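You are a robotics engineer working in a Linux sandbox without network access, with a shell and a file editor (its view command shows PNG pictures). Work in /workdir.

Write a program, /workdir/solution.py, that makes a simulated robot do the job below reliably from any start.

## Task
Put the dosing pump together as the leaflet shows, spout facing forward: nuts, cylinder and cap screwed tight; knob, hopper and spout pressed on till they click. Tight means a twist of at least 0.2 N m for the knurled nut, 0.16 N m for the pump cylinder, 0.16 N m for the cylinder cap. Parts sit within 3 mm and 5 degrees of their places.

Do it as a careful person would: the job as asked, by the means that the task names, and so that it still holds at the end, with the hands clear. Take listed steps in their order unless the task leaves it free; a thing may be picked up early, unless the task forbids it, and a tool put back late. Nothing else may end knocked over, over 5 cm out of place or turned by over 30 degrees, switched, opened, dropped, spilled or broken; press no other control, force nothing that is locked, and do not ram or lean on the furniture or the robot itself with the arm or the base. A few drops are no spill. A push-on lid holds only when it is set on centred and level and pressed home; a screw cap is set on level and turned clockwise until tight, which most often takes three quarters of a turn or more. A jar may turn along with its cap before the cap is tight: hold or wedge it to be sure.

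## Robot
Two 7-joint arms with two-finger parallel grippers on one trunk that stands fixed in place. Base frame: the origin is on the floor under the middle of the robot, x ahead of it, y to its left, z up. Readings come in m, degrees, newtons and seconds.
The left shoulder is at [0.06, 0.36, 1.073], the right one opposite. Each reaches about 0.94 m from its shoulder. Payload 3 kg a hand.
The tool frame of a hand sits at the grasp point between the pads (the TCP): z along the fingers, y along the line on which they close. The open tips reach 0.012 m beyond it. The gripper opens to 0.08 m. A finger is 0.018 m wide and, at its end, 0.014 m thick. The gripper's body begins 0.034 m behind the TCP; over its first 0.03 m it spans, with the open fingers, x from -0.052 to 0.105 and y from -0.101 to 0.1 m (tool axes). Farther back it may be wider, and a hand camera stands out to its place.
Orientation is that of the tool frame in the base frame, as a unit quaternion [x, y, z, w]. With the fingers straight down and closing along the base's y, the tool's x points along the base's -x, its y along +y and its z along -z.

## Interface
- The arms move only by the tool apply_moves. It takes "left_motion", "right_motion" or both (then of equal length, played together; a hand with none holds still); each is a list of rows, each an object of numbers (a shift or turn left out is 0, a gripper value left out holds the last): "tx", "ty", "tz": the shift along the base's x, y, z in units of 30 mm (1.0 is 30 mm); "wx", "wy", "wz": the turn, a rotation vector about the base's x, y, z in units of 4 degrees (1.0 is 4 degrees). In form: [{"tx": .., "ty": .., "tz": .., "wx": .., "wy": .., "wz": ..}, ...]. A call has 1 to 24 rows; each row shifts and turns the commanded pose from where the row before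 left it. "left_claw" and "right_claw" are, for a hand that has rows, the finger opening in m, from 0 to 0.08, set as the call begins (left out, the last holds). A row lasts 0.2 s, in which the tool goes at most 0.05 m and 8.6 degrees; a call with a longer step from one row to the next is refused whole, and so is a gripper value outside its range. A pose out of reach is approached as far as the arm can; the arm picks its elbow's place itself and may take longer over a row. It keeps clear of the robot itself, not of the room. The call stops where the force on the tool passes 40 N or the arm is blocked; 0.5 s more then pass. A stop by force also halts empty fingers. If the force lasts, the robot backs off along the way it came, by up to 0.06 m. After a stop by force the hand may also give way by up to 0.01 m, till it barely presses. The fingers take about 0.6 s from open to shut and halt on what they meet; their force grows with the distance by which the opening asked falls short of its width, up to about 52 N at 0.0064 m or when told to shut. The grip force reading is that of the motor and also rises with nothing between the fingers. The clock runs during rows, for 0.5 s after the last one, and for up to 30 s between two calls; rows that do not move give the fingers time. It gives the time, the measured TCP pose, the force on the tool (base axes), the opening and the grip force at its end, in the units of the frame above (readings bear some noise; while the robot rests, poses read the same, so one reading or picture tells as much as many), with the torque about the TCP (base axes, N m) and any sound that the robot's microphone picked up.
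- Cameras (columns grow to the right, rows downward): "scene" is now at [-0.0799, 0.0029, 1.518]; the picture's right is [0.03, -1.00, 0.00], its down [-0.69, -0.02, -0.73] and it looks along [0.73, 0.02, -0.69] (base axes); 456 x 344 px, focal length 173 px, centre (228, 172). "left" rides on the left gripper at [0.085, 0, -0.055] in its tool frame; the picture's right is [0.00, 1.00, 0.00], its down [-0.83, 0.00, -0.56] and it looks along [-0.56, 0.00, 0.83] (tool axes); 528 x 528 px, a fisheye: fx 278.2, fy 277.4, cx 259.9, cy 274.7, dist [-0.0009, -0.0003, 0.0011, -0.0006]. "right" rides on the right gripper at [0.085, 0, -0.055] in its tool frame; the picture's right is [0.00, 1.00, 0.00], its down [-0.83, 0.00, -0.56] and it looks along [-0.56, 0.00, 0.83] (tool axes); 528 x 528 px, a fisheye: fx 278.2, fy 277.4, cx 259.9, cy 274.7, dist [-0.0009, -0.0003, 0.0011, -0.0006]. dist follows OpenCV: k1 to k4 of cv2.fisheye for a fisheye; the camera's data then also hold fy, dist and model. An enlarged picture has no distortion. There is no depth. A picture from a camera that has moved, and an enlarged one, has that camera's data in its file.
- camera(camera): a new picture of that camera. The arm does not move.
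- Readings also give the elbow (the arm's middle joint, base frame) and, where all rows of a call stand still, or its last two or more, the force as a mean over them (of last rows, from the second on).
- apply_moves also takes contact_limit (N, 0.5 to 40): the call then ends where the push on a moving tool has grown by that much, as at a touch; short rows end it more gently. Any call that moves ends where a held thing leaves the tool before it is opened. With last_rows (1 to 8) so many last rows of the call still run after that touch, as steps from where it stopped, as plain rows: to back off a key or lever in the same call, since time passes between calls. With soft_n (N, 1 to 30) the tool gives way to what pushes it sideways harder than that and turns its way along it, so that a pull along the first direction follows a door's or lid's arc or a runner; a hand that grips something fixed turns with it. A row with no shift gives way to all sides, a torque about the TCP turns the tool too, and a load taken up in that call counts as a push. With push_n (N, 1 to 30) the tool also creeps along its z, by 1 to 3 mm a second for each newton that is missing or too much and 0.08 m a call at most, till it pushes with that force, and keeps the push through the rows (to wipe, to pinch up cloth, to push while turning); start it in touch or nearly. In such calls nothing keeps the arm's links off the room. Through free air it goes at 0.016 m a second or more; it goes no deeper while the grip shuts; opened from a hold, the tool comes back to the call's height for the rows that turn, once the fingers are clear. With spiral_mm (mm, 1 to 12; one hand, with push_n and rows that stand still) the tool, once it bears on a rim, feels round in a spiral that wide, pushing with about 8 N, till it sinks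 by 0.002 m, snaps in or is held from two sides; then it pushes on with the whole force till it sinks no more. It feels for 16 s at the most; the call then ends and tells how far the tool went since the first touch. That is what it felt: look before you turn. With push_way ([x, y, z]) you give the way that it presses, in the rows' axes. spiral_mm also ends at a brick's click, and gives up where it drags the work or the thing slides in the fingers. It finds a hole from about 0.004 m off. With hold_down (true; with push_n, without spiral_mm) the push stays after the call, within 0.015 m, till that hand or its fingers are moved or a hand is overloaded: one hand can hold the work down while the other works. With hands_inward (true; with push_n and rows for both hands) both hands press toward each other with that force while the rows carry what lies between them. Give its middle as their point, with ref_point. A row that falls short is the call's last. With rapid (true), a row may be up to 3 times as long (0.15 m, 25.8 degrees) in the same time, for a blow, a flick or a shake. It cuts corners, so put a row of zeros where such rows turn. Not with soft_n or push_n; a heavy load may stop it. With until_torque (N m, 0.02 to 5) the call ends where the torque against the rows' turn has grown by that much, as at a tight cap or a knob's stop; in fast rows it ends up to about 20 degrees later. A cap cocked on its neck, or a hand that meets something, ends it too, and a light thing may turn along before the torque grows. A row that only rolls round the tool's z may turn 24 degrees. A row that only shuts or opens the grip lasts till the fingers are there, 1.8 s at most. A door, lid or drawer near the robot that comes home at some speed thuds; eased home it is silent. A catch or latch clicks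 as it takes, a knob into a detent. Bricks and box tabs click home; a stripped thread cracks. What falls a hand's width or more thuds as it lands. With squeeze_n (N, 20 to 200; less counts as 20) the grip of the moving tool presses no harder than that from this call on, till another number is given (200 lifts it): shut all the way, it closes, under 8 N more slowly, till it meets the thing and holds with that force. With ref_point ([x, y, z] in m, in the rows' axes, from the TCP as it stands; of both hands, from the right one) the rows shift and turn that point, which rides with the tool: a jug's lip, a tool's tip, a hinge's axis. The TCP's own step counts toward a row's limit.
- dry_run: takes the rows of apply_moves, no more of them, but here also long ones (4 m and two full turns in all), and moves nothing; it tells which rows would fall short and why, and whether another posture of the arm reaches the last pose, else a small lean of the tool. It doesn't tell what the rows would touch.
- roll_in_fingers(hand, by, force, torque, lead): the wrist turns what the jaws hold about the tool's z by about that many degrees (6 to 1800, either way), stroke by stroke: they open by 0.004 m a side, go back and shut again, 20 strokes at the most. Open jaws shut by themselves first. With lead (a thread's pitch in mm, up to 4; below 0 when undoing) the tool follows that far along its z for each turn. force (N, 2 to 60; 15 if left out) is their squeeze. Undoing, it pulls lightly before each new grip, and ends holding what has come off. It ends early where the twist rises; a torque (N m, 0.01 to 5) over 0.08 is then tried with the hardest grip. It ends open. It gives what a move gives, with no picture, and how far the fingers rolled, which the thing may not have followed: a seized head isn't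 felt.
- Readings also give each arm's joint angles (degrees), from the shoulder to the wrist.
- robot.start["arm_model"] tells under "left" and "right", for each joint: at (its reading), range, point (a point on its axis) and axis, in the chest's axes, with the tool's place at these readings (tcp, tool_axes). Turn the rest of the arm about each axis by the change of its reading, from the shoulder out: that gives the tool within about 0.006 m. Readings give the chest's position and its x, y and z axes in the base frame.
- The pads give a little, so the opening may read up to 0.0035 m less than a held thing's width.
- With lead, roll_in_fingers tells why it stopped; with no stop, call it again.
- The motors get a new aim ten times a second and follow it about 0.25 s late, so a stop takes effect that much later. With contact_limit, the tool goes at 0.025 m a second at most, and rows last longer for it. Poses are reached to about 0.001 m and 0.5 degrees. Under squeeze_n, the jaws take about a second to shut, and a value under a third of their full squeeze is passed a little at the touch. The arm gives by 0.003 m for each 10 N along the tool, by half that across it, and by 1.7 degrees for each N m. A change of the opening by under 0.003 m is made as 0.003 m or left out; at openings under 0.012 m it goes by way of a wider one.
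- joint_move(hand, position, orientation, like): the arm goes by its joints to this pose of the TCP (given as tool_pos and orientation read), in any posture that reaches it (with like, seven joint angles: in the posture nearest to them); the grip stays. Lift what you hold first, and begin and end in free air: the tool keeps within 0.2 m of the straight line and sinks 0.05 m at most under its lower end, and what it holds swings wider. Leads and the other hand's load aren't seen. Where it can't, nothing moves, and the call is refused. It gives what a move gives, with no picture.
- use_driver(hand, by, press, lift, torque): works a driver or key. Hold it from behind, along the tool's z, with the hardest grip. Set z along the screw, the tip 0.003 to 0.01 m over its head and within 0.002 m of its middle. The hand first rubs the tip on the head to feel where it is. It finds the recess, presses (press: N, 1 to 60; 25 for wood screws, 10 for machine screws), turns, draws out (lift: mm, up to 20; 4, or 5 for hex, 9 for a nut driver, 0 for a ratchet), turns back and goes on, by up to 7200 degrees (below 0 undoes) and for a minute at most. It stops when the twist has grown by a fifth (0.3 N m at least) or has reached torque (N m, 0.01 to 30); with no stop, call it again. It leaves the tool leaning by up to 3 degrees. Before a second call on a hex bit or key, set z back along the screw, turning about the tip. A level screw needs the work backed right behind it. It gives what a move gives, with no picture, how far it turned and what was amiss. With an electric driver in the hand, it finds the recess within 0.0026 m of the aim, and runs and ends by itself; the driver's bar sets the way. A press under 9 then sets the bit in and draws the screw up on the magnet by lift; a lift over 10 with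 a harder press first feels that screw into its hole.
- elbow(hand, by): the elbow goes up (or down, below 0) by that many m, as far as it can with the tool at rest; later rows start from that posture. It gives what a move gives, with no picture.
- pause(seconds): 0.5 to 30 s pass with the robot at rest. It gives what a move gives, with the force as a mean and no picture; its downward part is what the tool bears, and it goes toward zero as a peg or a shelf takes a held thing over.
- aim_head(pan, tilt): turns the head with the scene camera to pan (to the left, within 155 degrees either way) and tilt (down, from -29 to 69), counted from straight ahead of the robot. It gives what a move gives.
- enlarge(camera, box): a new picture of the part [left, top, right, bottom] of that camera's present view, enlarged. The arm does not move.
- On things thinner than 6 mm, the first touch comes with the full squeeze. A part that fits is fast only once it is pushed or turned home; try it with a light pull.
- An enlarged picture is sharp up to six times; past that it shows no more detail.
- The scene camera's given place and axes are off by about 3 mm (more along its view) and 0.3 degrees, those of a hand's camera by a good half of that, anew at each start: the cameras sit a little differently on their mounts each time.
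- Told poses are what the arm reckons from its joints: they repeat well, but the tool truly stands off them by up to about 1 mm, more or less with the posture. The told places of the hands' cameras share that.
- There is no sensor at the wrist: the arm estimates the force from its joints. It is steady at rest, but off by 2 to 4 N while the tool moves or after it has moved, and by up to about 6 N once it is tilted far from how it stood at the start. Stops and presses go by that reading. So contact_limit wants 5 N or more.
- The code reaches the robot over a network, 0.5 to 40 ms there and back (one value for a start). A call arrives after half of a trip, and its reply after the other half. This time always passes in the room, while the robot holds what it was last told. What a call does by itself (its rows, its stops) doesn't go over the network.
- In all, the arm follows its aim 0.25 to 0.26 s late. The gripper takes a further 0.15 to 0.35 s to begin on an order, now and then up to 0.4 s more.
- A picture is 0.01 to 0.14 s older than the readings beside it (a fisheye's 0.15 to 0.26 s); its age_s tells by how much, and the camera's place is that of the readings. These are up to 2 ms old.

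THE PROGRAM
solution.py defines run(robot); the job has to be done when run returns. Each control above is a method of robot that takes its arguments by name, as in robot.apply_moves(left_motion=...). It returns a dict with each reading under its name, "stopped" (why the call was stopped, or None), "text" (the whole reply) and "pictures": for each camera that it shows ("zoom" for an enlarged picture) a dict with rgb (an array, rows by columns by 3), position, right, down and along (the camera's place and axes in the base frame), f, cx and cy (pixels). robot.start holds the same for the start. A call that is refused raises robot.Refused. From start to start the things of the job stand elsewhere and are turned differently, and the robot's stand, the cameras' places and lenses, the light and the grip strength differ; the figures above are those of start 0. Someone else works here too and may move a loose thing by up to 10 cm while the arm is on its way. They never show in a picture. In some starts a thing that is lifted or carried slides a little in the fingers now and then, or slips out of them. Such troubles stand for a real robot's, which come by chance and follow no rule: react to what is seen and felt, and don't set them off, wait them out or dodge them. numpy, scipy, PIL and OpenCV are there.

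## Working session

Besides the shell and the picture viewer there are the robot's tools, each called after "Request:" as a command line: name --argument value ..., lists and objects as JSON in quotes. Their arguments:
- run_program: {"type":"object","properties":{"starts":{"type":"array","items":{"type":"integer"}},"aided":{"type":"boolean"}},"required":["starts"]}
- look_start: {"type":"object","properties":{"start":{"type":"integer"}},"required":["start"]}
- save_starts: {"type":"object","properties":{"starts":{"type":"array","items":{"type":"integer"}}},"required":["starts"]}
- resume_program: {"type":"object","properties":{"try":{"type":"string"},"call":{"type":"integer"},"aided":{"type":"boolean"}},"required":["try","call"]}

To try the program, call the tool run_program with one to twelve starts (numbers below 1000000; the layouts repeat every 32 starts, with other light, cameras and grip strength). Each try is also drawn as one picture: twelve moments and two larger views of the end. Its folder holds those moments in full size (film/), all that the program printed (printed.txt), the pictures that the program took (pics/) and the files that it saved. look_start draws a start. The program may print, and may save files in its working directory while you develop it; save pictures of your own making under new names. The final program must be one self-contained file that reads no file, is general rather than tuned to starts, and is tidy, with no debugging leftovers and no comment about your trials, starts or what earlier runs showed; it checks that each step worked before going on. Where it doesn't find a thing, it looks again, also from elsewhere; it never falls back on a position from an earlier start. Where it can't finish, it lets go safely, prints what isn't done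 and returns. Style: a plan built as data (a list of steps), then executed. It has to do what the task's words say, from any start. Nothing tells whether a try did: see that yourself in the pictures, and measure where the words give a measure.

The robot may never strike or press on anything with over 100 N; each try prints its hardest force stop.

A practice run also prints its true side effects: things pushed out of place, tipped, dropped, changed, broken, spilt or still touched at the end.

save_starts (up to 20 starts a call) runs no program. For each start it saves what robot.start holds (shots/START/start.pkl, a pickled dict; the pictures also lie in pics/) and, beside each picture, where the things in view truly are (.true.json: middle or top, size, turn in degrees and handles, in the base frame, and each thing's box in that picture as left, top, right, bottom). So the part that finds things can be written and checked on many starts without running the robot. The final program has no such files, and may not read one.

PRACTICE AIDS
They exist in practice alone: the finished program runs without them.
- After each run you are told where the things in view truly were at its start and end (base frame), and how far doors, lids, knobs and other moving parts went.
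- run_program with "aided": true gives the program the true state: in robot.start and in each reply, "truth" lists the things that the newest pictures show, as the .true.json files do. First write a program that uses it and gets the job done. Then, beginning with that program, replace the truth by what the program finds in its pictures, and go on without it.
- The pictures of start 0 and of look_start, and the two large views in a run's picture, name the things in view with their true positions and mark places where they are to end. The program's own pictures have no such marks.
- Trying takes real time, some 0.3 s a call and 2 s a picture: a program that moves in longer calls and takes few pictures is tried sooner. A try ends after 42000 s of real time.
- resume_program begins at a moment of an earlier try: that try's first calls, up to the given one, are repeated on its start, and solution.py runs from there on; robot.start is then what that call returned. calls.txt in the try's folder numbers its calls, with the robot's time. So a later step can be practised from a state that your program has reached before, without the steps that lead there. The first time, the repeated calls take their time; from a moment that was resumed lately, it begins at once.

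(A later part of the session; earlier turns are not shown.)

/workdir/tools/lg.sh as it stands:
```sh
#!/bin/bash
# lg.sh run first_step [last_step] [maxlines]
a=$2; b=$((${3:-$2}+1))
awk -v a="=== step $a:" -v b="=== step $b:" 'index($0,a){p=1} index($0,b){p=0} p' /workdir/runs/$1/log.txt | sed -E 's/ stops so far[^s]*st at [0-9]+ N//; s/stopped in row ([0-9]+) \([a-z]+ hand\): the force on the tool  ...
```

```bash
cd /workdir; python3 tools/tight.py 037; W=170 tools/lg.sh 037_start17 17 17 7; W=170 tools/lg.sh 037_start21 11 11 26
```

```text
start16 | 9: 22 | 10: 24 | 11: 0 | 13: 1
start17 | 9: 20 | 10: 28 | 11: 1 | 13: 0
start21 | 9: 22 | 10: 26 | 11: 
start26 | 9: 27 | 10: 25 | 11: 0 | 13: 0
514 === step 17: turning the spout to face forward   cpu 63 wall 1438
515 R r9 dt5.0 claw: 0.0395 [728.1,-6.9,885.0] y107 l20 q7 -85 F [0.5,-1.8,-0.1] T-0.01 w39.7
p107 516 fit stand sup 0.56 col 0.49 at [681.4,13.2,740.1] yaw -27.5 tilt 0.0 shift [0.1,0.2,0.1] | err [0.4,2.3] z 0.1 yaw -0.5
p108 518 fit spout sup 0.68 col 1.00 at [730.5,-11.8,796.8] yaw -19.4 tilt 0.2 shift [-0.0,-0.0,0.0] | err [-0.3,1.9] z -0.2 yaw 1.6
518 R r2 dt4.6 cl: 8 [727.1,-7.1,845.9] y115 l20 q7 -93 F [0.4,-1.9,-1.0] T-0.04 w39.7
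519 R r2 dt1.8 sq: 40,claw: 0.0 [727.9,-6.9,846.4] y116 l20 q7 -93 F [3.7,-0.8,-1.3] T0.04 w18.6
520 R r2 dt0.9  [728.4,-5.4,846.5] y107 l20 q7 -86 F [4.3,2.4,-1.5] T0.28 w18.6
356 === step 11: setting the cylinder in and screwing it tight   cpu 47 wall 1030
356 plan mount cylinder tilt 0 cost 2.0
357 R r17 dt5.2 claw: 0.0544 [864.0,-123.9,857.7] y30 l20 q7 -15 F [0.0,-0.3,-0.5] T0.02 w54.6
p76 359 fit cylinder sup 0.72 col 1.00 at [864.1,-123.7,745.0] yaw 0.0 tilt 0.0 shift [-0.5,-0.1,0.0] | err [0.1,0.3] z 0.0 yaw 0.0
359 R r1 dt1.0  [863.3,-123.6,843.7] y30 l20 q7 -15 F [0.2,-0.2,-0.1] T-0.05 w54.6
360 R r2 dt1.7 cl: 8 [863.4,-123.5,812.7] y30 l20 q7 -15 F [0.1,-0.5,-0.1] T0.08 w54.6
361 R r2 dt1.4 sq: 30,claw: 0.0 [863.5,-123.6,813.1] y30 l20 q7 -15 F [-0.3,-1.2,0.1] T0.05 w33.0
362 R r3 dt1.9  [864.4,-123.2,832.9] y30 l20 q7 -15 F [0.9,-0.6,-0.4] T-0.08 w32.4
363 R r18 dt3.3  [695.9,77.3,909.4] y52 l20 q7 -16 F [-1.1,1.1,-0.1] T-0.16 w0.0 stopped in row 14 (right hand): the held thing left the tool
363 >>> Setback in setting the cylinder in and screwing it tight: stopped in row 14 (right hand): the held thing left the tool
364 R r1 dt0.9 claw: 0.012 [697.9,75.0,909.2] y52 l20 q7 -16 F [0.8,-0.5,-1.5] T0.12 w12.0
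365 R r3 dt2.9 cl: 20 [699.5,72.8,938.8] y52 l20 q7 -16 F [0.6,-1.5,0.0] T-0.03 w12.0
366 R r11 dt2.8 claw: 0.08 [656.0,77.2,1009.9] y-0 l-0 q7 37 F [-0.2,-0.1,0.2] T-0.11 w80.1
p80 371 fit cylinder sup 0.42 col 0.99 at [617.8,-61.5,776.1] yaw -85.9 tilt 102.3 shift [5.8,1.3,7.4] | err [-0.3,-27.5] z 39.1 yaw 0.0 tilt 90
371 R r5 dt18.5 claw: 0.08 [620.3,49.7,1010.0] y-0 l0 q7 37 F [1.5,0.9,0.8] T0.00 w80.1
p84 376 fit cylinder sup 0.35 col 1.00 at [612.2,71.5,752.7] yaw -162.7 tilt 79.8 shift [2.0,0.0,-0.6] | err [-1.6,31.1] z 15.7 yaw 0.0 tilt 90
376 R r8 dt19.6 claw: 0.08 [724.7,7.9,1010.0] y-0 l-0 q7 30 F [0.8,0.2,0.7] T-0.04 w80.1
p88 381 fit cylinder sup 0.34 col 0.76 at [997.7,189.7,754.9] yaw 100.1 tilt 93.7 shift [0.3,-0.7,-0.1] | err [391.4,149.9] z 17.9 yaw 0.0 tilt 90
381 R r17 dt22.8  [500.3,-420.4,999.7] y-37 l-0 q7 32 F [0.7,-0.5,-0.3] T-0.12 w80.1
382 L r8 dt2.2 claw: 0.08 [619.9,299.7,1009.8] y-0 l-0 q7 6 F [0.4,-0.7,-1.4] T0.01 w79.8
p92 387 fit cylinder sup 0.39 col 0.77 at [685.6,155.7,775.5] yaw -132.8 tilt 89.3 shift [5.7,-5.6,0.9] | err [96.7,125.1] z 38.5 yaw 0.0 tilt 90
387 L r8 dt21.1 claw: 0.08 [799.7,299.6,1010.0] y0 l-0 q7 6 F [-1.4,-0.4,-0.4] T0.02 w79.8
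p96 391 fit cylinder sup 0.51 col 0.87 at [935.7,293.0,755.7] yaw 6.7 tilt 55.2 shift [-3.1,-0.1,0.8] | err [351.8,293.5] z 18.7 yaw 0.0 tilt 90
391 plan mount cylinder tilt 55 cost inf
391 plan move cylinder tilt 55 at [967.0,296.0,777.0] cost inf None cpu 0.0
391 >>> Setback in setting the cylinder in and screwing it tight: no hand gets at the cylinder
```

```bash
cd /workdir; wc -l dev/p1_vision.py dev/p2_arm.py dev/p3_job.py; cat dev/p2_arm.py
```

```text
  721 dev/p1_vision.py
  287 dev/p2_arm.py
 1011 dev/p3_job.py
 2019 total


# ---------------------------------------------------------------- the arms

DOWN = np.diag([-1.0, 1.0, -1.0])
ROW_KEYS = ("tx", "ty", "tz", "wx", "wy", "wz")
HOPELESS = 20.0  # drawbacks from which on a pose is not used


class Setback(Exception):
    """Something went wrong that another attempt may mend."""


def pointing(yaw, lean=0.0):
    """The tool's rotation with the fingers down, leaning by lean toward the bearing yaw."""
    return turn("z", yaw) @ turn("y", -lean) @ DOWN


def heading(poses):
    return np.degrees(np.arctan2(-poses[..., 0, 1], poses[..., 1, 1]))


def lean_of(pose):
    forward, _, upward = turn("z", -heading(pose)) @ pose[:3, 2]
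    return float(np.degrees(np.arctan2(forward, -upward)))


def raised(pose, height):
    return frame(UP * height) @ pose


def drawn_back(poses, distance):
    """Tool poses, each moved backward along its fingers."""
    result = np.array(poses)
    result[..., :3, 3] -= np.asarray(distance)[..., None] * poses[..., :3, 2]
    return result


def difference(start, end):
    """The shift (m) and the rotation vector (degrees), in base axes, from one pose to another."""
    return end[:3, 3] - start[:3, 3], np.degrees(Rotation.from_matrix(end[:3, :3] @ start[:3, :3].T).as_rotvec())


def carried(poses, points):
    """The points as each of several poses carries them."""
    return np.einsum("nij,pj->npi", poses[:, :3, :3], points) + poses[:, None, :3, 3]


def lattice(xs, ys, zs):
    return np.stack(np.meshgrid(xs, ys, zs), -1).reshape(-1, 3) * MM


def finger_points(width):
    inner = width / 2 / MM
    return np.vstack([lattice((-9, 0, 9), np.outer((-1, 1), (inner, inner + 14 + 0.3 * (12 - z))), z)
                      for z in (12, -3, -18, -33)])


BODY_POINTS = np.vstack([lattice((-21, -10, 0, 10, 21), np.linspace(-101, 101, 21), -34),
                         lattice((-21, 21), np.linspace(-101, 101, 21), (-50, -66, -82, -100)),
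                         lattice((-53, -40, -28), (-16, 0, 16), (-44, -80)),
                         lattice((35, 50, 68, 86, 105), (-15, 0, 15), (-40, -80)),
                         (circle(6)[:, None] * 48 - UP * np.array([[130], [190], [250]])).reshape(-1, 3) * MM])


def beside_and_above(points, posts):
    """How far points are from the sides, and over the tops, of upright posts (rows of x, y, radius, top)."""
    offsets = points[..., None, :] - posts[:, [0, 1, 3]]
    return np.hypot(offsets[..., 0], offsets[..., 1]) - posts[:, 2], offsets[..., 2]


def gaps(points, posts):
    """How far each set of points keeps from the posts."""
    beside, above = beside_and_above(points, posts)
    apart_both_ways = (beside > 0) & (above > 0)
    return np.where(apart_both_ways, np.hypot(beside, above), np.maximum(beside, above)).min((-1, -2), initial=1.0)


def lack(value, wanted, unit):
    """A cost that grows with how far a value falls short of what is wanted."""
    return (np.maximum(wanted - value, 0) / unit) ** 2


def crowding(gap, wanted):
    """The cost of a tight spot; it rises steeply where things would collide."""
    return 16 * lack(gap, wanted, wanted) + lack(gap, -MM, 0.6 * MM)


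def strain(roll):
    """The cost of a wrist that is turned this far from the middle of its range."""
    return lack(-np.abs(wrapped(roll)), -125, 6)


class Hand:
    """One arm with its gripper and camera; the bench tells what it has to keep clear of."""

    def __init__(self, robot, side, bench):
        self.robot, self.side, self.bench = robot, side, bench
        self.sign = 1 if side == "left" else -1
        self.shoulder = np.array([0.06, 0.36 * self.sign, 1.073])
        self.clicked = False
        self.read(robot.start)
        self.aim = self.pose.copy()
        self.lens = Picture(robot.start["pictures"][side])
        self.camera = inverse(self.pose) @ self.lens.pose
        self.white = np.ones(3)
        self.load = None

    def read(self, reply):
        rotation = Rotation.from_quat(reply[f"{self.side}_orientation"]).as_matrix()
        self.pose = frame(reply[f"{self.side}_tool_pos"], rotation)
        self.force = np.array(reply[f"{self.side}_force"])
        self.width = reply[f"{self.side}_width"]
        self.wrist = self.sign * (reply[f"{self.side}_joint angles"][6] + 45)
        self.clicked |= "snap" in str(reply.get("heard"))
        return reply

    # ---- what the arm can do

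    def easy_yaw(self, places):
        """The tool's yaw that leaves the wrist in the middle of its range."""
        offsets = places - self.shoulder
        return np.degrees(np.arctan2(offsets[..., 1], offsets[..., 0])) - 45 * self.sign

    def roll(self, poses):
        return wrapped(heading(poses) - self.easy_yaw(poses[..., :3, 3]))

    def reach_to_spare(self, poses):
        along = poses[..., :3, 2]
        flange = poses[..., :3, 3] - 0.207 * along - self.shoulder
        return 0.719 - np.hypot((flange * along).sum(-1), np.linalg.norm(np.cross(flange, along), axis=-1) - 0.088)

    def within_reach(self, pose):
        """The pose, drawn in toward the shoulder as far as need be."""
        inward = (self.shoulder - place_of(pose)) * (1, 1, 0)
        for _ in range(3):
            pose = frame(inward / np.linalg.norm(inward) * max(0, 4 * MM - self.reach_to_spare(pose))) @ pose
        return pose

    def drawbacks(self, poses, width, posts, watched=None):
        """For each tool pose a cost: for a stretched arm, a wrung wrist, a tight spot and a blocked view."""
        body, outward = carried(poses, BODY_POINTS), poses[:, :2, 3] - self.shoulder[:2]
        low, high = body.min((0, 1)), body.max((0, 1))
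        posts = posts[(np.abs(posts[:, :2] - (low + high)[:2] / 2) < (high - low)[:2] / 2 + 0.04).all(1)]
        pointing_out = (poses[:, :2, 2] * outward).sum(1) / np.linalg.norm(outward, axis=1)
        reach = np.minimum(self.reach_to_spare(poses), self.reach_to_spare(raised(poses, 0.18)) + 5 * MM)
        cost = (lack(reach, 16 * MM, 3.3 * MM) + strain(self.roll(poses)) + lack(-pointing_out, -0.65, 0.01)
                + 1.4 * crowding(gaps(body, posts), 10 * MM) + 3 * crowding(self.bench.headroom(body), 10 * MM)
                + 0.7 * crowding(gaps(carried(poses, finger_points(width)), posts), 5 * MM))
        if watched is not None:
            eyes = (poses @ self.camera)[:, None, :3, 3] + 25 * MM * UP
            cost += 4 * (gaps(eyes + (watched - eyes) * np.linspace(0, 0.7, 12)[:, None], posts) < 3 * MM)
        return cost

    # ---- moving

    def play(self, rows, claw=None, firmly=False, **options):
        """Plays rows and tells whether they were stopped; a stop that wasn't asked for is a setback."""
        may_stop = firmly or any(name in options for name in ("contact_limit", "until_torque", "push_n"))
        if claw is not None:
            options[f"{self.side}_claw"] = float(np.clip(claw, 0, 0.08))
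        for first in range(0, len(rows), 24):
            reply = self.read(self.robot.apply_moves(**{f"{self.side}_motion": rows[first:first + 24]}, **options))
            stop = reply["stopped"] or ("the arm fell short" if "out of reach" in reply["text"] else None)
            if stop:
                self.aim = self.pose.copy()
                if not may_stop or "left the tool" in stop:
                    raise Setback(stop)
                return True
        return False

    def move(self, *poses, stride=0.035, still=0, **options):
        """Goes through the poses on straight lines."""
        rows = []
        for pose in poses:
            shift, rotation = difference(self.aim, pose)
            count = max(1, int(np.ceil(max(np.linalg.norm(shift) / stride, np.linalg.norm(rotation) / 8.3))))
            marks = np.round(np.linspace(0 * shift, shift, count + 1), 4)  # the arm takes shifts to 0.1 mm
            rows += [dict(zip(ROW_KEYS, np.r_[step / 0.03, rotation / 4 / count].tolist()))
                     for step in np.diff(marks, axis=0)]
            self.aim = frame(place_of(self.aim) + marks[-1], pose[:3, :3])
        return self.play(rows + [{}] * still, **options)

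    def rise(self, height, **options):
        return self.move(raised(self.aim, height), **options)

    def wiggle(self, depth, radius, pivot=None, **options):
        """Goes down by depth on a star-shaped path, so that what bears on a rim slips off it.

        With a pivot, the tool mostly swings to and fro about that point."""
        start, count, corners = self.aim, 12, []
        for k in range(1, count):
            offset = turn("z", 154 * k) @ (radius, 0, 0)
            change = frame(offset)
            if pivot is not None:
                change = upright(pivot + 0.3 * offset, np.degrees(offset[0] / apart(pivot, start[:, 3]))) @ frame(-pivot)
            corners.append(raised(change @ start, -depth * k / count))
        return self.move(*corners, raised(start, -depth), stride=1.1 * radius, **options)

    def spin(self, degrees, **options):
        """Sets the fingers, then turns the upright tool clockwise about itself."""
        count = max(1, int(np.ceil(abs(degrees) / 24)))
        self.aim = frame(place_of(self.aim), turn("z", -degrees) @ self.aim[:3, :3])
        return self.play([{}] + [{"wz": float(-degrees / count / 4)}] * count, **options)

    def resume_aim(self):
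        """At rest in free air: takes the measured pose for the commanded one if the two have come apart."""
        shift, rotation = difference(self.aim, self.pose)
        if np.linalg.norm(shift) > 1.5 * MM or np.linalg.norm(rotation) > 0.9:
            self.aim = self.pose.copy()

    def route(self, goal, count):
        """Poses straight across from the present aim to the goal, at no height, that keep the wrist in range."""
        ends = [np.r_[pose[:2, 3], 0, self.roll(pose), lean_of(pose)] for pose in (self.aim, goal)]
        return np.array([frame(way[:3], pointing(self.easy_yaw(way[:3]) + way[3], way[4]))
                         for way in np.linspace(*ends, count)])

    def travel(self, goal, **options):
        """Goes up as far as need be, across and down to the goal, and comes to rest there."""
        points = [BODY_POINTS, finger_points(max(self.width, options.get("claw", 0)))]
        if self.load:
            points.append(moved(self.load.grip, self.load.part.hull()))
        points = carried(self.route(goal, 24), np.vstack(points))
        beside, above = beside_and_above(points, self.bench.posts())
        height = max(TABLE + 50 * MM - points[..., 2].min(), 15 * MM - above[beside < 15 * MM].min(initial=1.0))
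        heights = np.maximum(np.linspace(self.aim[2, 3], goal[2, 3], 4), height)
        stations = [self.within_reach(raised(pose, z)) for pose, z in zip(self.route(goal, 4), heights)]
        first = 0 if height > self.aim[2, 3] + 4 * MM else 1
        last = 4 if height > goal[2, 3] + 4 * MM else 3
        self.move(*stations[first:last], self.within_reach(goal), still=2, **options)
        self.resume_aim()

    def settle(self, goal):
        """Goes to a near pose as exactly as the arm can."""
        self.move(goal, stride=0.015, still=1)
        shift, rotation = difference(self.pose, goal)
        if np.linalg.norm(shift) > 1.0 * MM or np.linalg.norm(rotation) > 0.4:
            self.aim = frame(place_of(goal) - 0.7 * shift, Rotation.from_rotvec(-0.7 * rotation, True).as_matrix() @ goal[:3, :3])
            self.move(goal, still=1)

    def screw_home(self, torque, pitch):
        """Screws on what is between the fingers; tells whether the twist rose to the torque."""
        reply = self.read(self.robot.roll_in_fingers(hand=self.side, by=900, force=15, torque=torque, lead=pitch))
        self.aim = self.pose.copy()
        return "torque asked for" in (reply["stopped"] or "")

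    def close_on(self, width, squeeze):
        self.move(claw=0, still=2, squeeze_n=squeeze)
        if abs(self.width - width) > 2.5 * MM:
            raise Setback(f"the jaws shut to {self.width / MM:.0f} mm instead of {width / MM:.0f} mm")

    # ---- seeing

    def view(self):
        """The camera's whole view."""
        data = self.robot.camera(camera=self.side)["pictures"][self.side]
        return Picture(data, self.pose @ self.camera, self.white)

    def closeup(self, points):
        """An enlarged picture that takes in these points."""
        pixels = self.lens.project(points, self.pose @ self.camera)
        low, high = pixels.min(0), pixels.max(0)
        half = float(np.clip((high - low).max() / 2, 44, 190))
        middle = np.clip((low + high) / 2, half + 1, 527 - half)
        box = [int(round(v)) for v in (*(middle - half), *(middle + half))]
        data = self.robot.enlarge(camera=self.side, box=box)["pictures"]["zoom"]
        return Picture(data, self.pose @ self.camera, self.white)

    def calibrate(self):
        """Takes the white from the table top, and the camera's seat from where it shows the open fingertips."""
        self.white = np.ones(3)
        view = self.view()
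        plan, shown = view.plan(np.arange(0.58, 0.9, 4 * MM), view.eye[1] + np.arange(-0.3, 0.3, 4 * MM), TABLE)
        brightness = plan[shown].sum(1)
        self.white = np.median(plan[shown][brightness > np.median(brightness)], 0)
        picture = self.closeup(moved(self.pose, lattice(9, (-60, 60), (-10, 15))))
        seen = best(fit(picture, fingertips(self.width), frame(depth * picture.pose[:3, 2]) @ self.pose,
                        [3 * MM] * 3 + [0.15] * 3, slide=7 * MM) for depth in np.arange(-10, 11, 2) * MM)
        if seen.score > 0.5:
            self.camera = inverse(seen.pose) @ picture.pose

    def hides(self, points):
        """Which points lie within the fingers or the palm."""
        x, y, z = np.moveaxis(moved(inverse(self.pose), points), -1, 0)
        depth = np.abs(y) - self.width / 2
        fingers = (np.abs(x) < 0.011) & (z < 0.013) & (depth > -0.0005) & (depth < 0.016 + 0.3 * (0.012 - z))
        return fingers | ((np.abs(x) < 0.023) & (np.abs(y) < 0.103) & (z < -0.033))
```

```bash
cd /workdir; sed -n 1,520p dev/p3_job.py
```

```text
# ---------------------------------------------------------------- the parts and the bench

@dataclass(frozen=True)
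class Grip:
    """How a kind of part is held, in mm, N and degrees."""
    height: float        # of the TCP over the part's foot
    width: float         # what the jaws read on it
    squeeze: float
    leans: tuple
    ways: tuple = (0,)   # the tool's yaws on the part
    shift: float = 0.0   # of the TCP from the part's axis, along the way
    spare: float = 10.5  # by how much the fingers may stay short of it
    waists: tuple = ()   # the heights at which it is taken from the side, if not the same

    def holds(self):
        """The tool's poses in the part's frame."""
        return [frame(turn("z", way) @ (self.shift, 0, self.height) * MM, pointing(way, lean) @ turn("z", flip))
                for way in self.ways for lean in self.leans for flip in (0, 180)]


FLAT, LOW, TALL = (0, -10, 10), (0, 10, 20), (0, 10, 20, 30, 40)
GRIPS = {
    "block": Grip(24, 48, 200, FLAT),
    "gasket": Grip(3, 47.4, 20, (0,)),
    "cover": Grip(20, 48, 200, FLAT),
    "hopper": Grip(84, 54.6, 30, TALL, waists=(78,)),
    "knob": Grip(16, 24.7, 30, LOW),
    "spout": Grip(48.5, 18.5, 40, LOW, (45, 135), 5.5),
    "seat": Grip(22, 23, 30, LOW),
    "piston": Grip(85, 9.3, 30, TALL, waists=(50, 70)),
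    "cylinder": Grip(68, 33.4, 30, TALL, waists=(45, 62)),
    "cap": Grip(17, 41, 30, LOW),
    "nut": Grip(16, 27, 30, LOW),
    "ball": Grip(18.5, 14.6, 20, (0,), spare=1),
}
PAIRED = ("seat", "ball", "nut")
# The rests that parts have in their trays: offset along the part, length, breadth and height (mm).
RESTS = {
    "ball": [(0, 24, 24, 5)],
    "spout": [(0, 24, 24, 10)],
    "hopper": [(0, 28, 28, 10)],
    "piston": [(0, 37, 37, 8)],
    "cylinder": [(0, 37, 37, 8)],
    "gasket": [(u, 10, 36, 12) for u in (-75, -25, 25, 75)],
}
STUD_STAGES = (74, 62)  # heights (mm) just under the studs' tips and under the step where their threads end


@dataclass(eq=False)
class Part:
    kind: str
    pose: np.ndarray
    fast: bool = False   # it has clicked home
    stray: bool = False  # it has left its place in the tray, and may rest in any posture
    snags: tuple = ()    # the tool's poses in which taking it has failed

    @property
    def model(self):
        return MODELS[self.kind]

    @property
    def fallen(self):
        return tilt_of(self.pose) > 32

    @property
    def opening(self):
        """How wide the jaws are on the way to it."""
        return (GRIPS[self.kind].width + (12 if self.stray else 16 if self.model.length else 21)) * MM

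    def spine(self):
        half = max(self.model.length / 2 - self.model.breadth, 0) / MM
        return lattice(np.linspace(-half, half, 1 + int(half / 10)), 0, 0)

    def core(self, levels):
        """Points in its own frame, on so many levels from its top down, that it keeps within its breadth of."""
        spine = lattice(0, (0, -20, -40), 0) if self.model.nozzle else self.spine()
        return (spine + UP * np.linspace(self.model.height, 0, levels)[:, None, None]).reshape(-1, 3)

    def hull(self):
        return (self.core(2)[:, None] + circle(8) * self.model.breadth).reshape(-1, 3)

    def posts(self, base=np.eye(4)):
        """Upright posts that cover it: rows of x, y, radius and top."""
        pose, breadth = base @ self.pose, self.model.breadth
        slope = np.hypot(*pose[:2, 2])
        core = self.core(1 + int(self.model.height * slope / (10 * MM)) + self.fallen)
        radii = [self.model.shapes[0].radius_near(z, 6 * MM) if self.fallen and self.model.coat else breadth
                 for z in core[:, 2]]
        return [(x, y, radius, z + slope * radius) for (x, y, z), radius in zip(moved(pose, core), radii)]

    def holds(self):
        """The tool's poses, in its frame, in which it could be taken, sorted by how they lean to its axis."""
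        grip = GRIPS[self.kind]
        if not self.fallen:
            turns = np.array([upright((0, 0, 0), yaw) for yaw in np.arange(0, 360, self.model.period or 15)])
            return [turns @ hold for hold in grip.holds()]
        level = inverse(self.pose) @ frame(place_of(self.pose), turn("ZY", (yaw_of(self.pose[:, 2:]), tilt_of(self.pose))))
        turns = np.array([level @ upright((0, 0, 0), yaw) for yaw in range(0, 360, 15)])
        grips = [replace(grip, leans=range(0, 51, 10))]
        grips += [replace(grip, leans=range(55, 121, 5), height=waist) for waist in grip.waists or [grip.height]]
        if self.model.squat:
            grips += [replace(grip, leans=range(125, 181, 5), height=self.model.height / MM - grip.height)]
        return [turns @ hold for each in grips for hold in replace(each, ways=(0,), shift=0).holds()]


@dataclass
class Load:
    part: Part
    grip: np.ndarray  # the part's pose in the tool's frame
    goal: np.ndarray = None  # its pose, in the stand's frame, where it is to be let go, if it is to be mounted
    tries: int = 0


def flat(place):
    return complex(place[0], place[1])


def outside(pose, points, length=MODELS["tray"].length, breadth=2 * MODELS["tray"].breadth):
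    """How far points of the table, given as complex numbers, lie outside a rectangle, such as a tray."""
    local = (points - flat(place_of(pose))) / flat(pose[:, 0])
    return np.maximum(np.abs(local.real) - length / 2, np.abs(local.imag) - breadth / 2)


def around(place, reach):
    return np.array([(place[0] - reach, place[0] + reach), (place[1] - reach, place[1] + reach)])


def alike(pose, other, distance, degrees):
    """Whether two poses have about the same place and axis."""
    return apart(place_of(pose), place_of(other)) < distance and tilt_of(inverse(pose) @ other) < degrees


def group(shapes, paint=()):
    """Shapes that are fitted as one; they lie within the room of the finished pump."""
    return Model(shapes, paint, 0.0, 0.19, 0.06, 0.24)


def any_of(*tests):
    return lambda points: np.any([test(points) for test in tests], 0)


class Bench:
    """What is known of the things on the table, and how the hands look for them."""

    def __init__(self, robot):
        self.hands = self.left, self.right = Hand(robot, "left", self), Hand(robot, "right", self)
        self.busy = None
        self.stand = None
        self.stand_moved = False
        self.loose = []
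        self.fitted = []  # with their poses in the stand's frame
        self.last_seen = {}
        self.misses = []  # sightings that a closer look didn't bear out
        self.trays = {}
        self.terraces = []  # low rectangles, each over those before it: pose, length, breadth and top
        self.front, self.back = 0.57, 1.0  # where the table begins, and where the leaflet may begin

    def site(self, u, height):
        return self.stand @ frame((u * MM, 0, height * MM))

    def posts(self, *without):
        posts = [post for part in self.loose if part not in without for post in part.posts()]
        if self.stand is not None:
            posts += [post for part in self.fitted if part not in without for post in part.posts(self.stand)]
            posts += [(x, y, 4 * MM, z) for x, y, z in moved(self.stand, lattice((-STUD, STUD), 0, 79))]
        return np.array(posts).reshape(-1, 4)

    def assembly(self, without=None):
        parts = [Placed(part.model, part.pose) for part in self.fitted if part is not without]
        return group([MODELS["stand"]] + parts, MODELS["stand"].paint)

    def in_tray(self, place, inset=0.0):
        return any(outside(tray, flat(place)) < -inset for tray in self.trays.values())

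    def headroom(self, points):
        """How far each set of points keeps above the table, the leaflet, the trays and the stand's plate."""
        spots = points[..., 0] + 1j * points[..., 1]
        ground = TABLE + 1.8 * np.maximum(spots.real - self.back, 0) * (np.abs(spots.imag) < 0.33)
        plate = [] if self.stand is None else [(self.stand, 244 * MM, 124 * MM, TABLE + MODELS["stand"].face)]
        for pose, length, breadth, top in self.terraces + plate:
            ground[outside(pose, spots, length, breadth) < 0] = top
        return (points[..., 2] - ground).min(-1)

    def floor(self, place):
        """The height on which a loose part lies there."""
        if self.in_tray(place):
            return TRAY
        if self.stand is None:
            return TABLE
        u, v, _ = np.abs(moved(inverse(self.stand), (*place[:2], 0)))
        layers = [Part("stand", frame())] + self.fitted
        return TABLE + max((part.pose[2, 3] + part.model.face for part in layers
                            if u < part.model.length / 2 and v < part.model.breadth), default=0.0)

    # ---- sharing the room

    def use(self, hand):
        """Gives the room over the table to this hand."""
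        if self.busy not in (hand, None):
            self.park(self.busy)
        self.busy = hand
        return hand

    @staticmethod
    def park(hand):
        place = np.array([0.5, 0.42 * hand.sign, 1.0])
        hand.travel(frame(place, pointing(hand.easy_yaw(place) + np.clip(hand.roll(hand.aim), -90, 90))))

    def overlook(self, spot):
        """Brings a free hand to where its camera overlooks this spot of the table."""
        hand = self.use(min(self.hands, key=lambda h: apart(h.shoulder, spot) + bool(h.load) - 0.1 * (h is self.busy)))
        way = np.array([spot[0] - 0.04, spot[1]]) - hand.shoulder[:2]
        way *= min(1.0, 0.76 / np.linalg.norm(way))
        hand.travel(frame((*hand.shoulder[:2] + way, 1.01), pointing(0)), claw=0.08)
        return hand

    def lookouts(self, near):
        """Looks from over this spot first, then from over all the others."""
        others = [(x, y) for x in (0.66, 0.84) for y in (-0.45, -0.2, 0.05, 0.3, 0.55)]
        for spot in [near] + sorted(others, key=lambda spot: apart(spot, near)):
            yield self.overlook(spot), around(spot, 0.17)

    # ---- finding

    def note_tray(self, hand, picture):
        area = around((0.75, picture.eye[1]), 0.18)
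        seen = max((fit(picture, MODELS["tray"], guess @ upright((0, 0, 0), yaw), hidden=hand.hides)
                    for guess in upright_guesses(picture, MODELS["tray"], area, TABLE, np.arange(0, 180, 3.0), 3)
                    for yaw in (0, -1.5, 1.5)), key=lambda seen: seen.support * seen.colour ** 2, default=best([]))
        if seen.score < 0.15:
            raise Setback("no tray is in view")
        self.trays[hand.side] = seen.pose
        self.terraces += [(seen.pose, 281 * MM, 241 * MM, TABLE + 11 * MM), (seen.pose, 264 * MM, 224 * MM, TRAY)]
        return seen.pose

    def note_rests(self, tray):
        for part in self.loose:
            if outside(tray, flat(place_of(part.pose))) < 0:
                pose = part.pose if part.model.length else frame(place_of(part.pose), tray[:3, :3])
                self.terraces += [(pose @ frame((u * MM, 0, 0)), length * MM, breadth * MM, TRAY + height * MM)
                                  for u, length, breadth, height in RESTS.get(part.kind, ())]

    def note_front(self, picture):
        xs = np.arange(0.45, 0.65, 3 * MM)
        plan, shown = picture.plan(xs, picture.eye[1] + np.arange(-0.2, 0.2, 5 * MM), TABLE)
        on_table = (likeness(plan, "table") * shown).mean(1)
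        self.front = xs[np.argmax(on_table[4:] - on_table[:-4]) + 2]

    def missing(self, kind):
        known = self.loose + self.fitted + [hand.load.part for hand in self.hands if hand.load]
        return (2 if kind in PAIRED else 1) - sum(part.kind == kind for part in known)

    def scan(self, hand, kinds, area, stray=False):
        """Notes the parts of these kinds within the area that aren't known yet."""
        area[0] = np.clip(area[0], self.front, self.back + 0.05)
        if MODELS[kinds[0]].length:
            views = [(hand.view(), area)]
        else:
            heights = np.array([TABLE, TRAY + max(MODELS[kind].height for kind in kinds)]) / MM
            halves = [[(low, (low + high) / 2), ((low + high) / 2, high)] for low, high in area]
            tiles = [np.array([xs, ys]) for xs in halves[0] for ys in halves[1]]
            views = [(hand.closeup(lattice(*(tile + (-0.02, 0.02)) / MM, heights)), tile) for tile in tiles]
        eye = views[0][0].eye
        for kind in kinds:
            floor = (lambda _: TRAY + 12 * MM) if kind == "gasket" and not stray else self.floor
            sightings = [seen for picture, tile in views for seen in
                         (detect_stray if stray else detect)(picture, MODELS[kind], tile, floor, hidden=hand.hides)]
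            for seen in sorted(sightings, key=lambda seen: -seen.score - 0.25 * self.in_tray(seen.pose[:, 3], 20 * MM)):
                part, posts = Part(kind, seen.pose, stray=stray), self.posts()
                face = moved(part.pose, UP * part.model.face)
                in_the_clear = gaps(np.linspace(face, eye, 60), posts[posts[:, 3] > face[2] - 6 * MM]) > 3 * MM
                mistaken = any(miss.kind == kind and alike(miss.pose, part.pose, 8 * MM, 25) for miss in self.misses)
                if seen.score > (0.45 if stray else 0.3) and in_the_clear and not mistaken and self.missing(kind):
                    self.loose.insert(0 if stray else len(self.loose), part)

    def find(self, kind):
        """A loose part of this kind; while one is missing, the table is searched for it."""
        if self.missing(kind):
            for hand, area in self.lookouts(self.last_seen.get(kind, (0.76, 0.35 if MODELS[kind].length else -0.25))):
                self.scan(hand, [kind], area, stray=True)
                if not self.missing(kind):
                    break
        for part in self.loose:
            if part.kind == kind:
                return part
        self.misses.clear()
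        raise Setback(f"the {kind} is nowhere to be seen")

    def fit_stand(self, picture, guess, hidden, without=None):
        """Fits the stand with what is on it, from a few turns of the guess."""
        model, spread = self.assembly(without), (5 * MM, 5 * MM, 0.3 * MM, 0.02, 0.02, 2)
        return max((fit(picture, model, guess @ upright((0, 0, 0), yaw), spread, 6 * MM, hidden) for yaw in (0, -1.6, 1.6)),
                   key=lambda seen: seen.support)

    def find_stand(self):
        known = [] if self.stand is None else [self.stand]
        for hand, area in self.lookouts(place_of(known[0]) if known else (0.75, 0.06)):
            picture = hand.view()
            poses = known + upright_guesses(picture, MODELS["stand"], area, TABLE, np.arange(0, 360, 4.0), 3)
            seen = best(self.fit_stand(picture, pose, hand.hides) for pose in poses)
            if seen.score > 0.35:
                self.stand, self.stand_moved = upright((*seen.pose[:2, 3], TABLE), yaw_of(seen.pose)), False
                return
        raise Setback("the stand is nowhere to be seen")

    # ---- measuring from close by

    def measure_loose(self, hand, part):
        """Measures a part from over it, and forgets it if it is gone."""
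        model, before = part.model, part.pose
        picture, middle = hand.closeup(model.box(before, 20 * MM)), middle_of(model, before)
        if part.stray:
            found = detect_stray(picture, model, around(middle, 20 * MM), self.floor, hand.hides)
            if part.kind != "ball":
                found.append(fit_fallen(picture, model, before, self.floor, hand.hides))
        else:
            yaws = yaw_of(before) + np.arange(-12, 13, 4)
            found = detect(picture, model, around(middle, 20 * MM), lambda _: before[2, 3], yaws, 2, hand.hides)
            found.append(fit(picture, model, before, hidden=hand.hides))
        twins = [other.pose for other in self.loose if other.kind == part.kind and other is not part]
        seen = best(seen for seen in found if not any(alike(seen.pose, twin, 8 * MM, 180) for twin in twins))
        self.last_seen[part.kind] = middle
        if seen.score < (0.45 if part.stray else 0.33):
            self.loose.remove(part)
            self.misses.append(part)
            raise Setback(f"the {part.kind} is not where it was")
        part.pose = turned_like(model, seen.pose, before)
        if not part.stray:
            part.pose[2, 3] = before[2, 3]
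        if apart(middle, middle_of(model, part.pose)) > 8 * MM or np.linalg.norm(difference(before, part.pose)[1]) > 14:
            part.stray = True
            raise Setback(f"the {part.kind} lies otherwise than thought")

    @staticmethod
    def measure_load(hand):
        """Measures how the part sits in the fingers, where it may have slid or swung."""
        model, guess = hand.load.part.model, hand.pose @ hand.load.grip
        picture = hand.closeup(model.box(guess, 12 * MM))
        tilt = 2.5 if hand.load.part.stray else max(0.3, model.height / (80 * MM))
        if model.length:
            spread = (3 * MM, 0.5 * MM, 3 * MM, 0.3, 3, 0.5)
            changes = [(0, 0, z * MM, 0, swing, 0) for z in (0, -4, -8) for swing in (0, -3, 3)]
        else:
            spread = (2 * MM, 2 * MM, 0.05 * MM, tilt, tilt, 3 if model.period else 1e-3)
            changes = [(0, 0, z * MM, 0, 0, 0) for z in (0, 2, 3, 4, *range(-2, -11, -1))]

        def merit(seen):
            shift = (place_of(seen.pose) - place_of(guess)) / MM
            return seen.support - 0.08 * np.hypot(*shift[:2]) - 0.05 * (abs(shift[2]) > 1.5)

        seen = max((fit(picture, model, guess @ twist(change), spread, 2 * MM, hand.hides) for change in changes), key=merit)
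        if seen.support < 0.25:
            raise Setback(f"the {hand.load.part.kind} can't be made out in the fingers")
        hand.load.grip = inverse(hand.pose) @ aim_nozzle(picture, model, seen, hand.hides, 25).pose

    def screens(self, hand):
        """What hides the stand from a hand's camera."""
        if not hand.load:
            return hand.hides
        return any_of(hand.hides, Placed(hand.load.part.model, hand.pose @ hand.load.grip).contains)

    def measure_stand(self, hand, points, without=None):
        """Measures the stand, with what is on it, by the edges near these points; gives the picture."""
        picture, hidden = hand.closeup(points), self.screens(hand)
        if without:
            hidden = any_of(hidden, Placed(without.model, self.stand @ without.pose).contains)
        seen = self.fit_stand(picture, self.stand, hidden, without)
        if seen.support < 0.33:
            self.stand_moved = True
            raise Setback("the stand is not where it was")
        self.stand = upright((*seen.pose[:2, 3], TABLE), yaw_of(seen.pose))
        return picture

    def inspect(self, hand, part):
        """Where a part truly sits on the stand, from over it; None if it isn't there."""
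        model, expected = part.model, self.stand @ part.pose
        picture = hand.closeup(model.box(expected, 18 * MM))
        if part.kind == "ball":
            crown = replace(model, paint=model.paint[:1])
            return expected if colour_agreement(picture, crown, expected, hand.hides) > 0.15 else None
        hidden = any_of(hand.hides, Placed(self.assembly(part), self.stand).contains)
        spread = (MM, MM, 3 * MM, 1, 3 if model.length else 1, 3 if model.period else 1e-3)
        changes = [(0, 0, z * MM, 0, swing, 0) for z in (0, 4, 8, 13, 19, 26)
                   for swing in ((0, -3, 3) if model.length and z else (0,))]
        seen = max((fit(picture, model, expected @ twist(change), spread, 3 * MM, hidden) for change in changes),
                   key=lambda seen: seen.support - 0.05 * apart(place_of(seen.pose), place_of(expected)) / MM)
        seen = aim_nozzle(picture, model, seen, hidden, 35)
        return seen.pose if seen.support > (0.45 if seen.colour > 0.3 else 0.6) else None

    # ---- after a setback

    def recover(self):
        """Frees the working hand, notes where a load that it has lost may be, and finds the stand if need be."""
        hand = self.busy
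        if hand is None:
            return
        load = hand.load
        if load and abs(hand.width - GRIPS[load.part.kind].width * MM) > 3 * MM:
            self.last_seen[load.part.kind], hand.load = place_of(hand.pose), None
            if load.goal is not None and alike(hand.pose @ load.grip, self.stand @ load.goal, 8 * MM, 15):
                self.fitted.append(Part(load.part.kind, load.goal))
        if not hand.load:
            hand.move(claw=hand.width + 12 * MM, still=1)
        hand.move(hand.within_reach(raised(hand.pose, 30 * MM)), contact_limit=20, still=2)
        hand.resume_aim()
        if self.stand_moved:
            self.find_stand()


# ---------------------------------------------------------------- taking parts up and setting them down

def shortfall(bench, part, poses):
    """How far the fingers have to stay back from these poses to keep clear of the ground."""
    tips = np.vstack([finger_points(width)[:12] for width in (part.opening, GRIPS[part.kind].width * MM)])
    back = np.zeros(len(poses))
    for _ in range(2):
        lacking = 1.2 * MM - bench.headroom(carried(drawn_back(poses, back), tips))
        back += np.maximum(lacking, 0) / np.maximum(-poses[:, 2, 2], 0.3)
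    return back


def cost_of_taking(bench, hand, part, holds, posts):
    poses, grip = part.pose @ holds, GRIPS[part.kind]
    back = shortfall(bench, part, poses)
    cost = hand.drawbacks(drawn_back(poses, back), part.opening, posts, moved(part.pose, UP * part.model.face))
    for snag in part.snags:
        cost += 6 * (poses[:, :3, 1] @ snag[:3, 1]) ** 12
    return cost + (back / (7 * MM)) ** 2 + lack(-back, -grip.spare * MM, 0.4 * MM) + np.abs(hand.roll(poses) - hand.wrist) / 200


def pick_up(bench, hand, part, hold):
    grip = GRIPS[part.kind]
    over = 110 if part.model.length else 60 if part.fallen else 45
    bench.use(hand).travel(raised(part.pose @ hold, over * MM), claw=part.opening)
    bench.measure_loose(hand, part)
    grasp = drawn_back(part.pose @ hold, shortfall(bench, part, (part.pose @ hold)[None])[0])
    near = frame(15 * MM * (UP - grasp[2, 1] * grasp[:3, 1])) @ grasp
    hand.move(raised(near, (30 if part.stray else 15) * MM))
    try:
        hand.move(near, grasp, contact_limit=8)
        if (place_of(part.pose @ hold) - place_of(hand.pose)) @ grasp[:3, 2] > (grip.spare + 2.5) * MM:
            raise Setback(f"the fingers met something on the way to the {part.kind}")
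        hand.close_on(grip.width * MM, grip.squeeze)
    except Setback:
        part.stray, part.snags = True, (*part.snags, grasp)
        raise
    held = inverse(hand.pose) @ part.pose
    held[1, 3] -= moved(held, UP * hold[2, 3])[1]
    bench.loose.remove(part)
    hand.load = Load(part, held)
    hand.rise(20 * MM, stride=10 * MM)


def free_spots(bench, hand, part):
    """The roomiest flat places in and between the trays that the hand reaches, with a cost for each."""
    cell, (right, left) = 5 * MM, sorted(tray[1, 3] for tray in bench.trays.values())
    xs, ys = np.arange(bench.front, bench.back, cell), np.arange(right - 0.18, left + 0.18, cell)
    grid = np.stack(np.broadcast_arrays(xs[:, None], ys[None, :], 0.0), -1)
    ground, spots = -bench.headroom(grid[:, :, None]), grid[..., 0] + 1j * grid[..., 1]
    in_tray = np.min([outside(tray, spots) for tray in bench.trays.values()], 0) < 0
    free = (ground < TRAY + MM) & (in_tray | ((right < ys) & (ys < left)))
    for x, y, radius, _ in bench.posts(part):
        free &= np.abs(spots - complex(x, y)) > radius + 8 * MM
    room = cell * cv2.distanceTransform(np.pad(free, 1).astype(np.uint8), cv2.DIST_L2, 5)[1:-1, 1:-1] - part.model.breadth
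    cost = (lack(room, 30 * MM, 12 * MM) + lack(room, 8 * MM, MM) + 1.0 * ~in_tray - room / (50 * MM)
            + lack(-np.abs(spots - flat(hand.shoulder)), -0.68, 35 * MM) + ~in_tray * lack(xs - bench.front, 0.1, 0.02)[:, None])
    found = []
    for _ in range(16 if part.model.length else 6):
        index = np.unravel_index(np.argmin(cost), cost.shape)
        found.append((grid[index] + UP * ground[index], cost[index]))
        cost[np.abs(spots - spots[index]) < 40 * MM] = np.inf
    return found


def way_down(bench, hand, part, grip, spots):
    """The cost and the tool's pose of the best way to let go of a part that is held so.

    It is to stand; where the hand can't lean far enough for that, it is laid with its top toward the arm."""
    model, posts, width = part.model, bench.posts(part), (GRIPS[part.kind].width + 10) * MM
    erect = np.degrees(np.arctan2(-grip[0, 2], -grip[2, 2]))
    places = np.array([upright(place, yaw) for place, _ in spots for yaw in range(0, 360, 15)])
    fixed = np.repeat([cost for _, cost in spots], 24)
    options = [(np.inf, None)]
    for lying in (0, -90, 90) if model.coat else (0,):
        for slant in (0, -8, 8, -16, 16, -24, 24) if model.squat and model.coat else (0,):
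            lean = wrapped(erect + lying + slant)
            if not -82 < lean < 35 or abs(lean) > abs(lean - slant):
                continue
            poses = places @ resting(model, np.zeros(3), pointing(0, lean) @ grip[:3, :3])
            tools = poses @ inverse(grip)
            drop = np.max([0 * fixed, 8 * MM - bench.headroom(carried(tools, BODY_POINTS)),
                           MM - bench.headroom(carried(tools, finger_points(width)))], 0)
            tools[:, 2, 3] += drop
            hull = carried(poses, part.hull())
            cost = (fixed + hand.drawbacks(tools, width, posts) + (slant / 11) ** 2 + abs(lean) / 40
                    + (drop / (5 * MM if model.squat or model.length or lying else 1.5 * MM)) ** 2
                    + lack(gaps(hull, posts), 22 * MM, 4 * MM)
                    + lack(hand.reach_to_spare(drawn_back(tools, 20 * MM)), 8 * MM, 3 * MM)
                    + sum(12 * (np.linalg.norm(tools[:, :3, 3] - snag[:3, 3], axis=1) < 30 * MM) for snag in part.snags))
            if lying:
                top = poses[:, 0, 2] + 1j * poses[:, 1, 2]
                cost += 18 + (np.angle(top / flat(hand.shoulder - spots[0][0]), deg=True) / 45) ** 2
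            elif model.period:
                yaws = np.degrees(np.arctan2(poses[:, 1, 0], poses[:, 0, 0]))
                cost += lack(-np.abs(wrapped(yaws - yaw_of(bench.stand), model.period)), -60, 20 if model.length else 100)
                cost += lack(bench.headroom(hull), -MM, 0.5 * MM)
            options.append((cost.min(), tools[np.argmin(cost)]))
    return min(options, key=lambda option: option[0])


def set_down(bench, hand):
    """Lets go of the hand's load on a free spot."""
    part, grip = hand.load.part, hand.load.grip
    _, goal = way_down(bench, hand, part, grip, free_spots(bench, hand, part))
    if goal is None:
        raise Setback(f"the {part.kind} can't be set down")
    part.snags += (goal,)
    above = raised(frame(place_of(goal), pointing(heading(goal))), 80 * MM)
```

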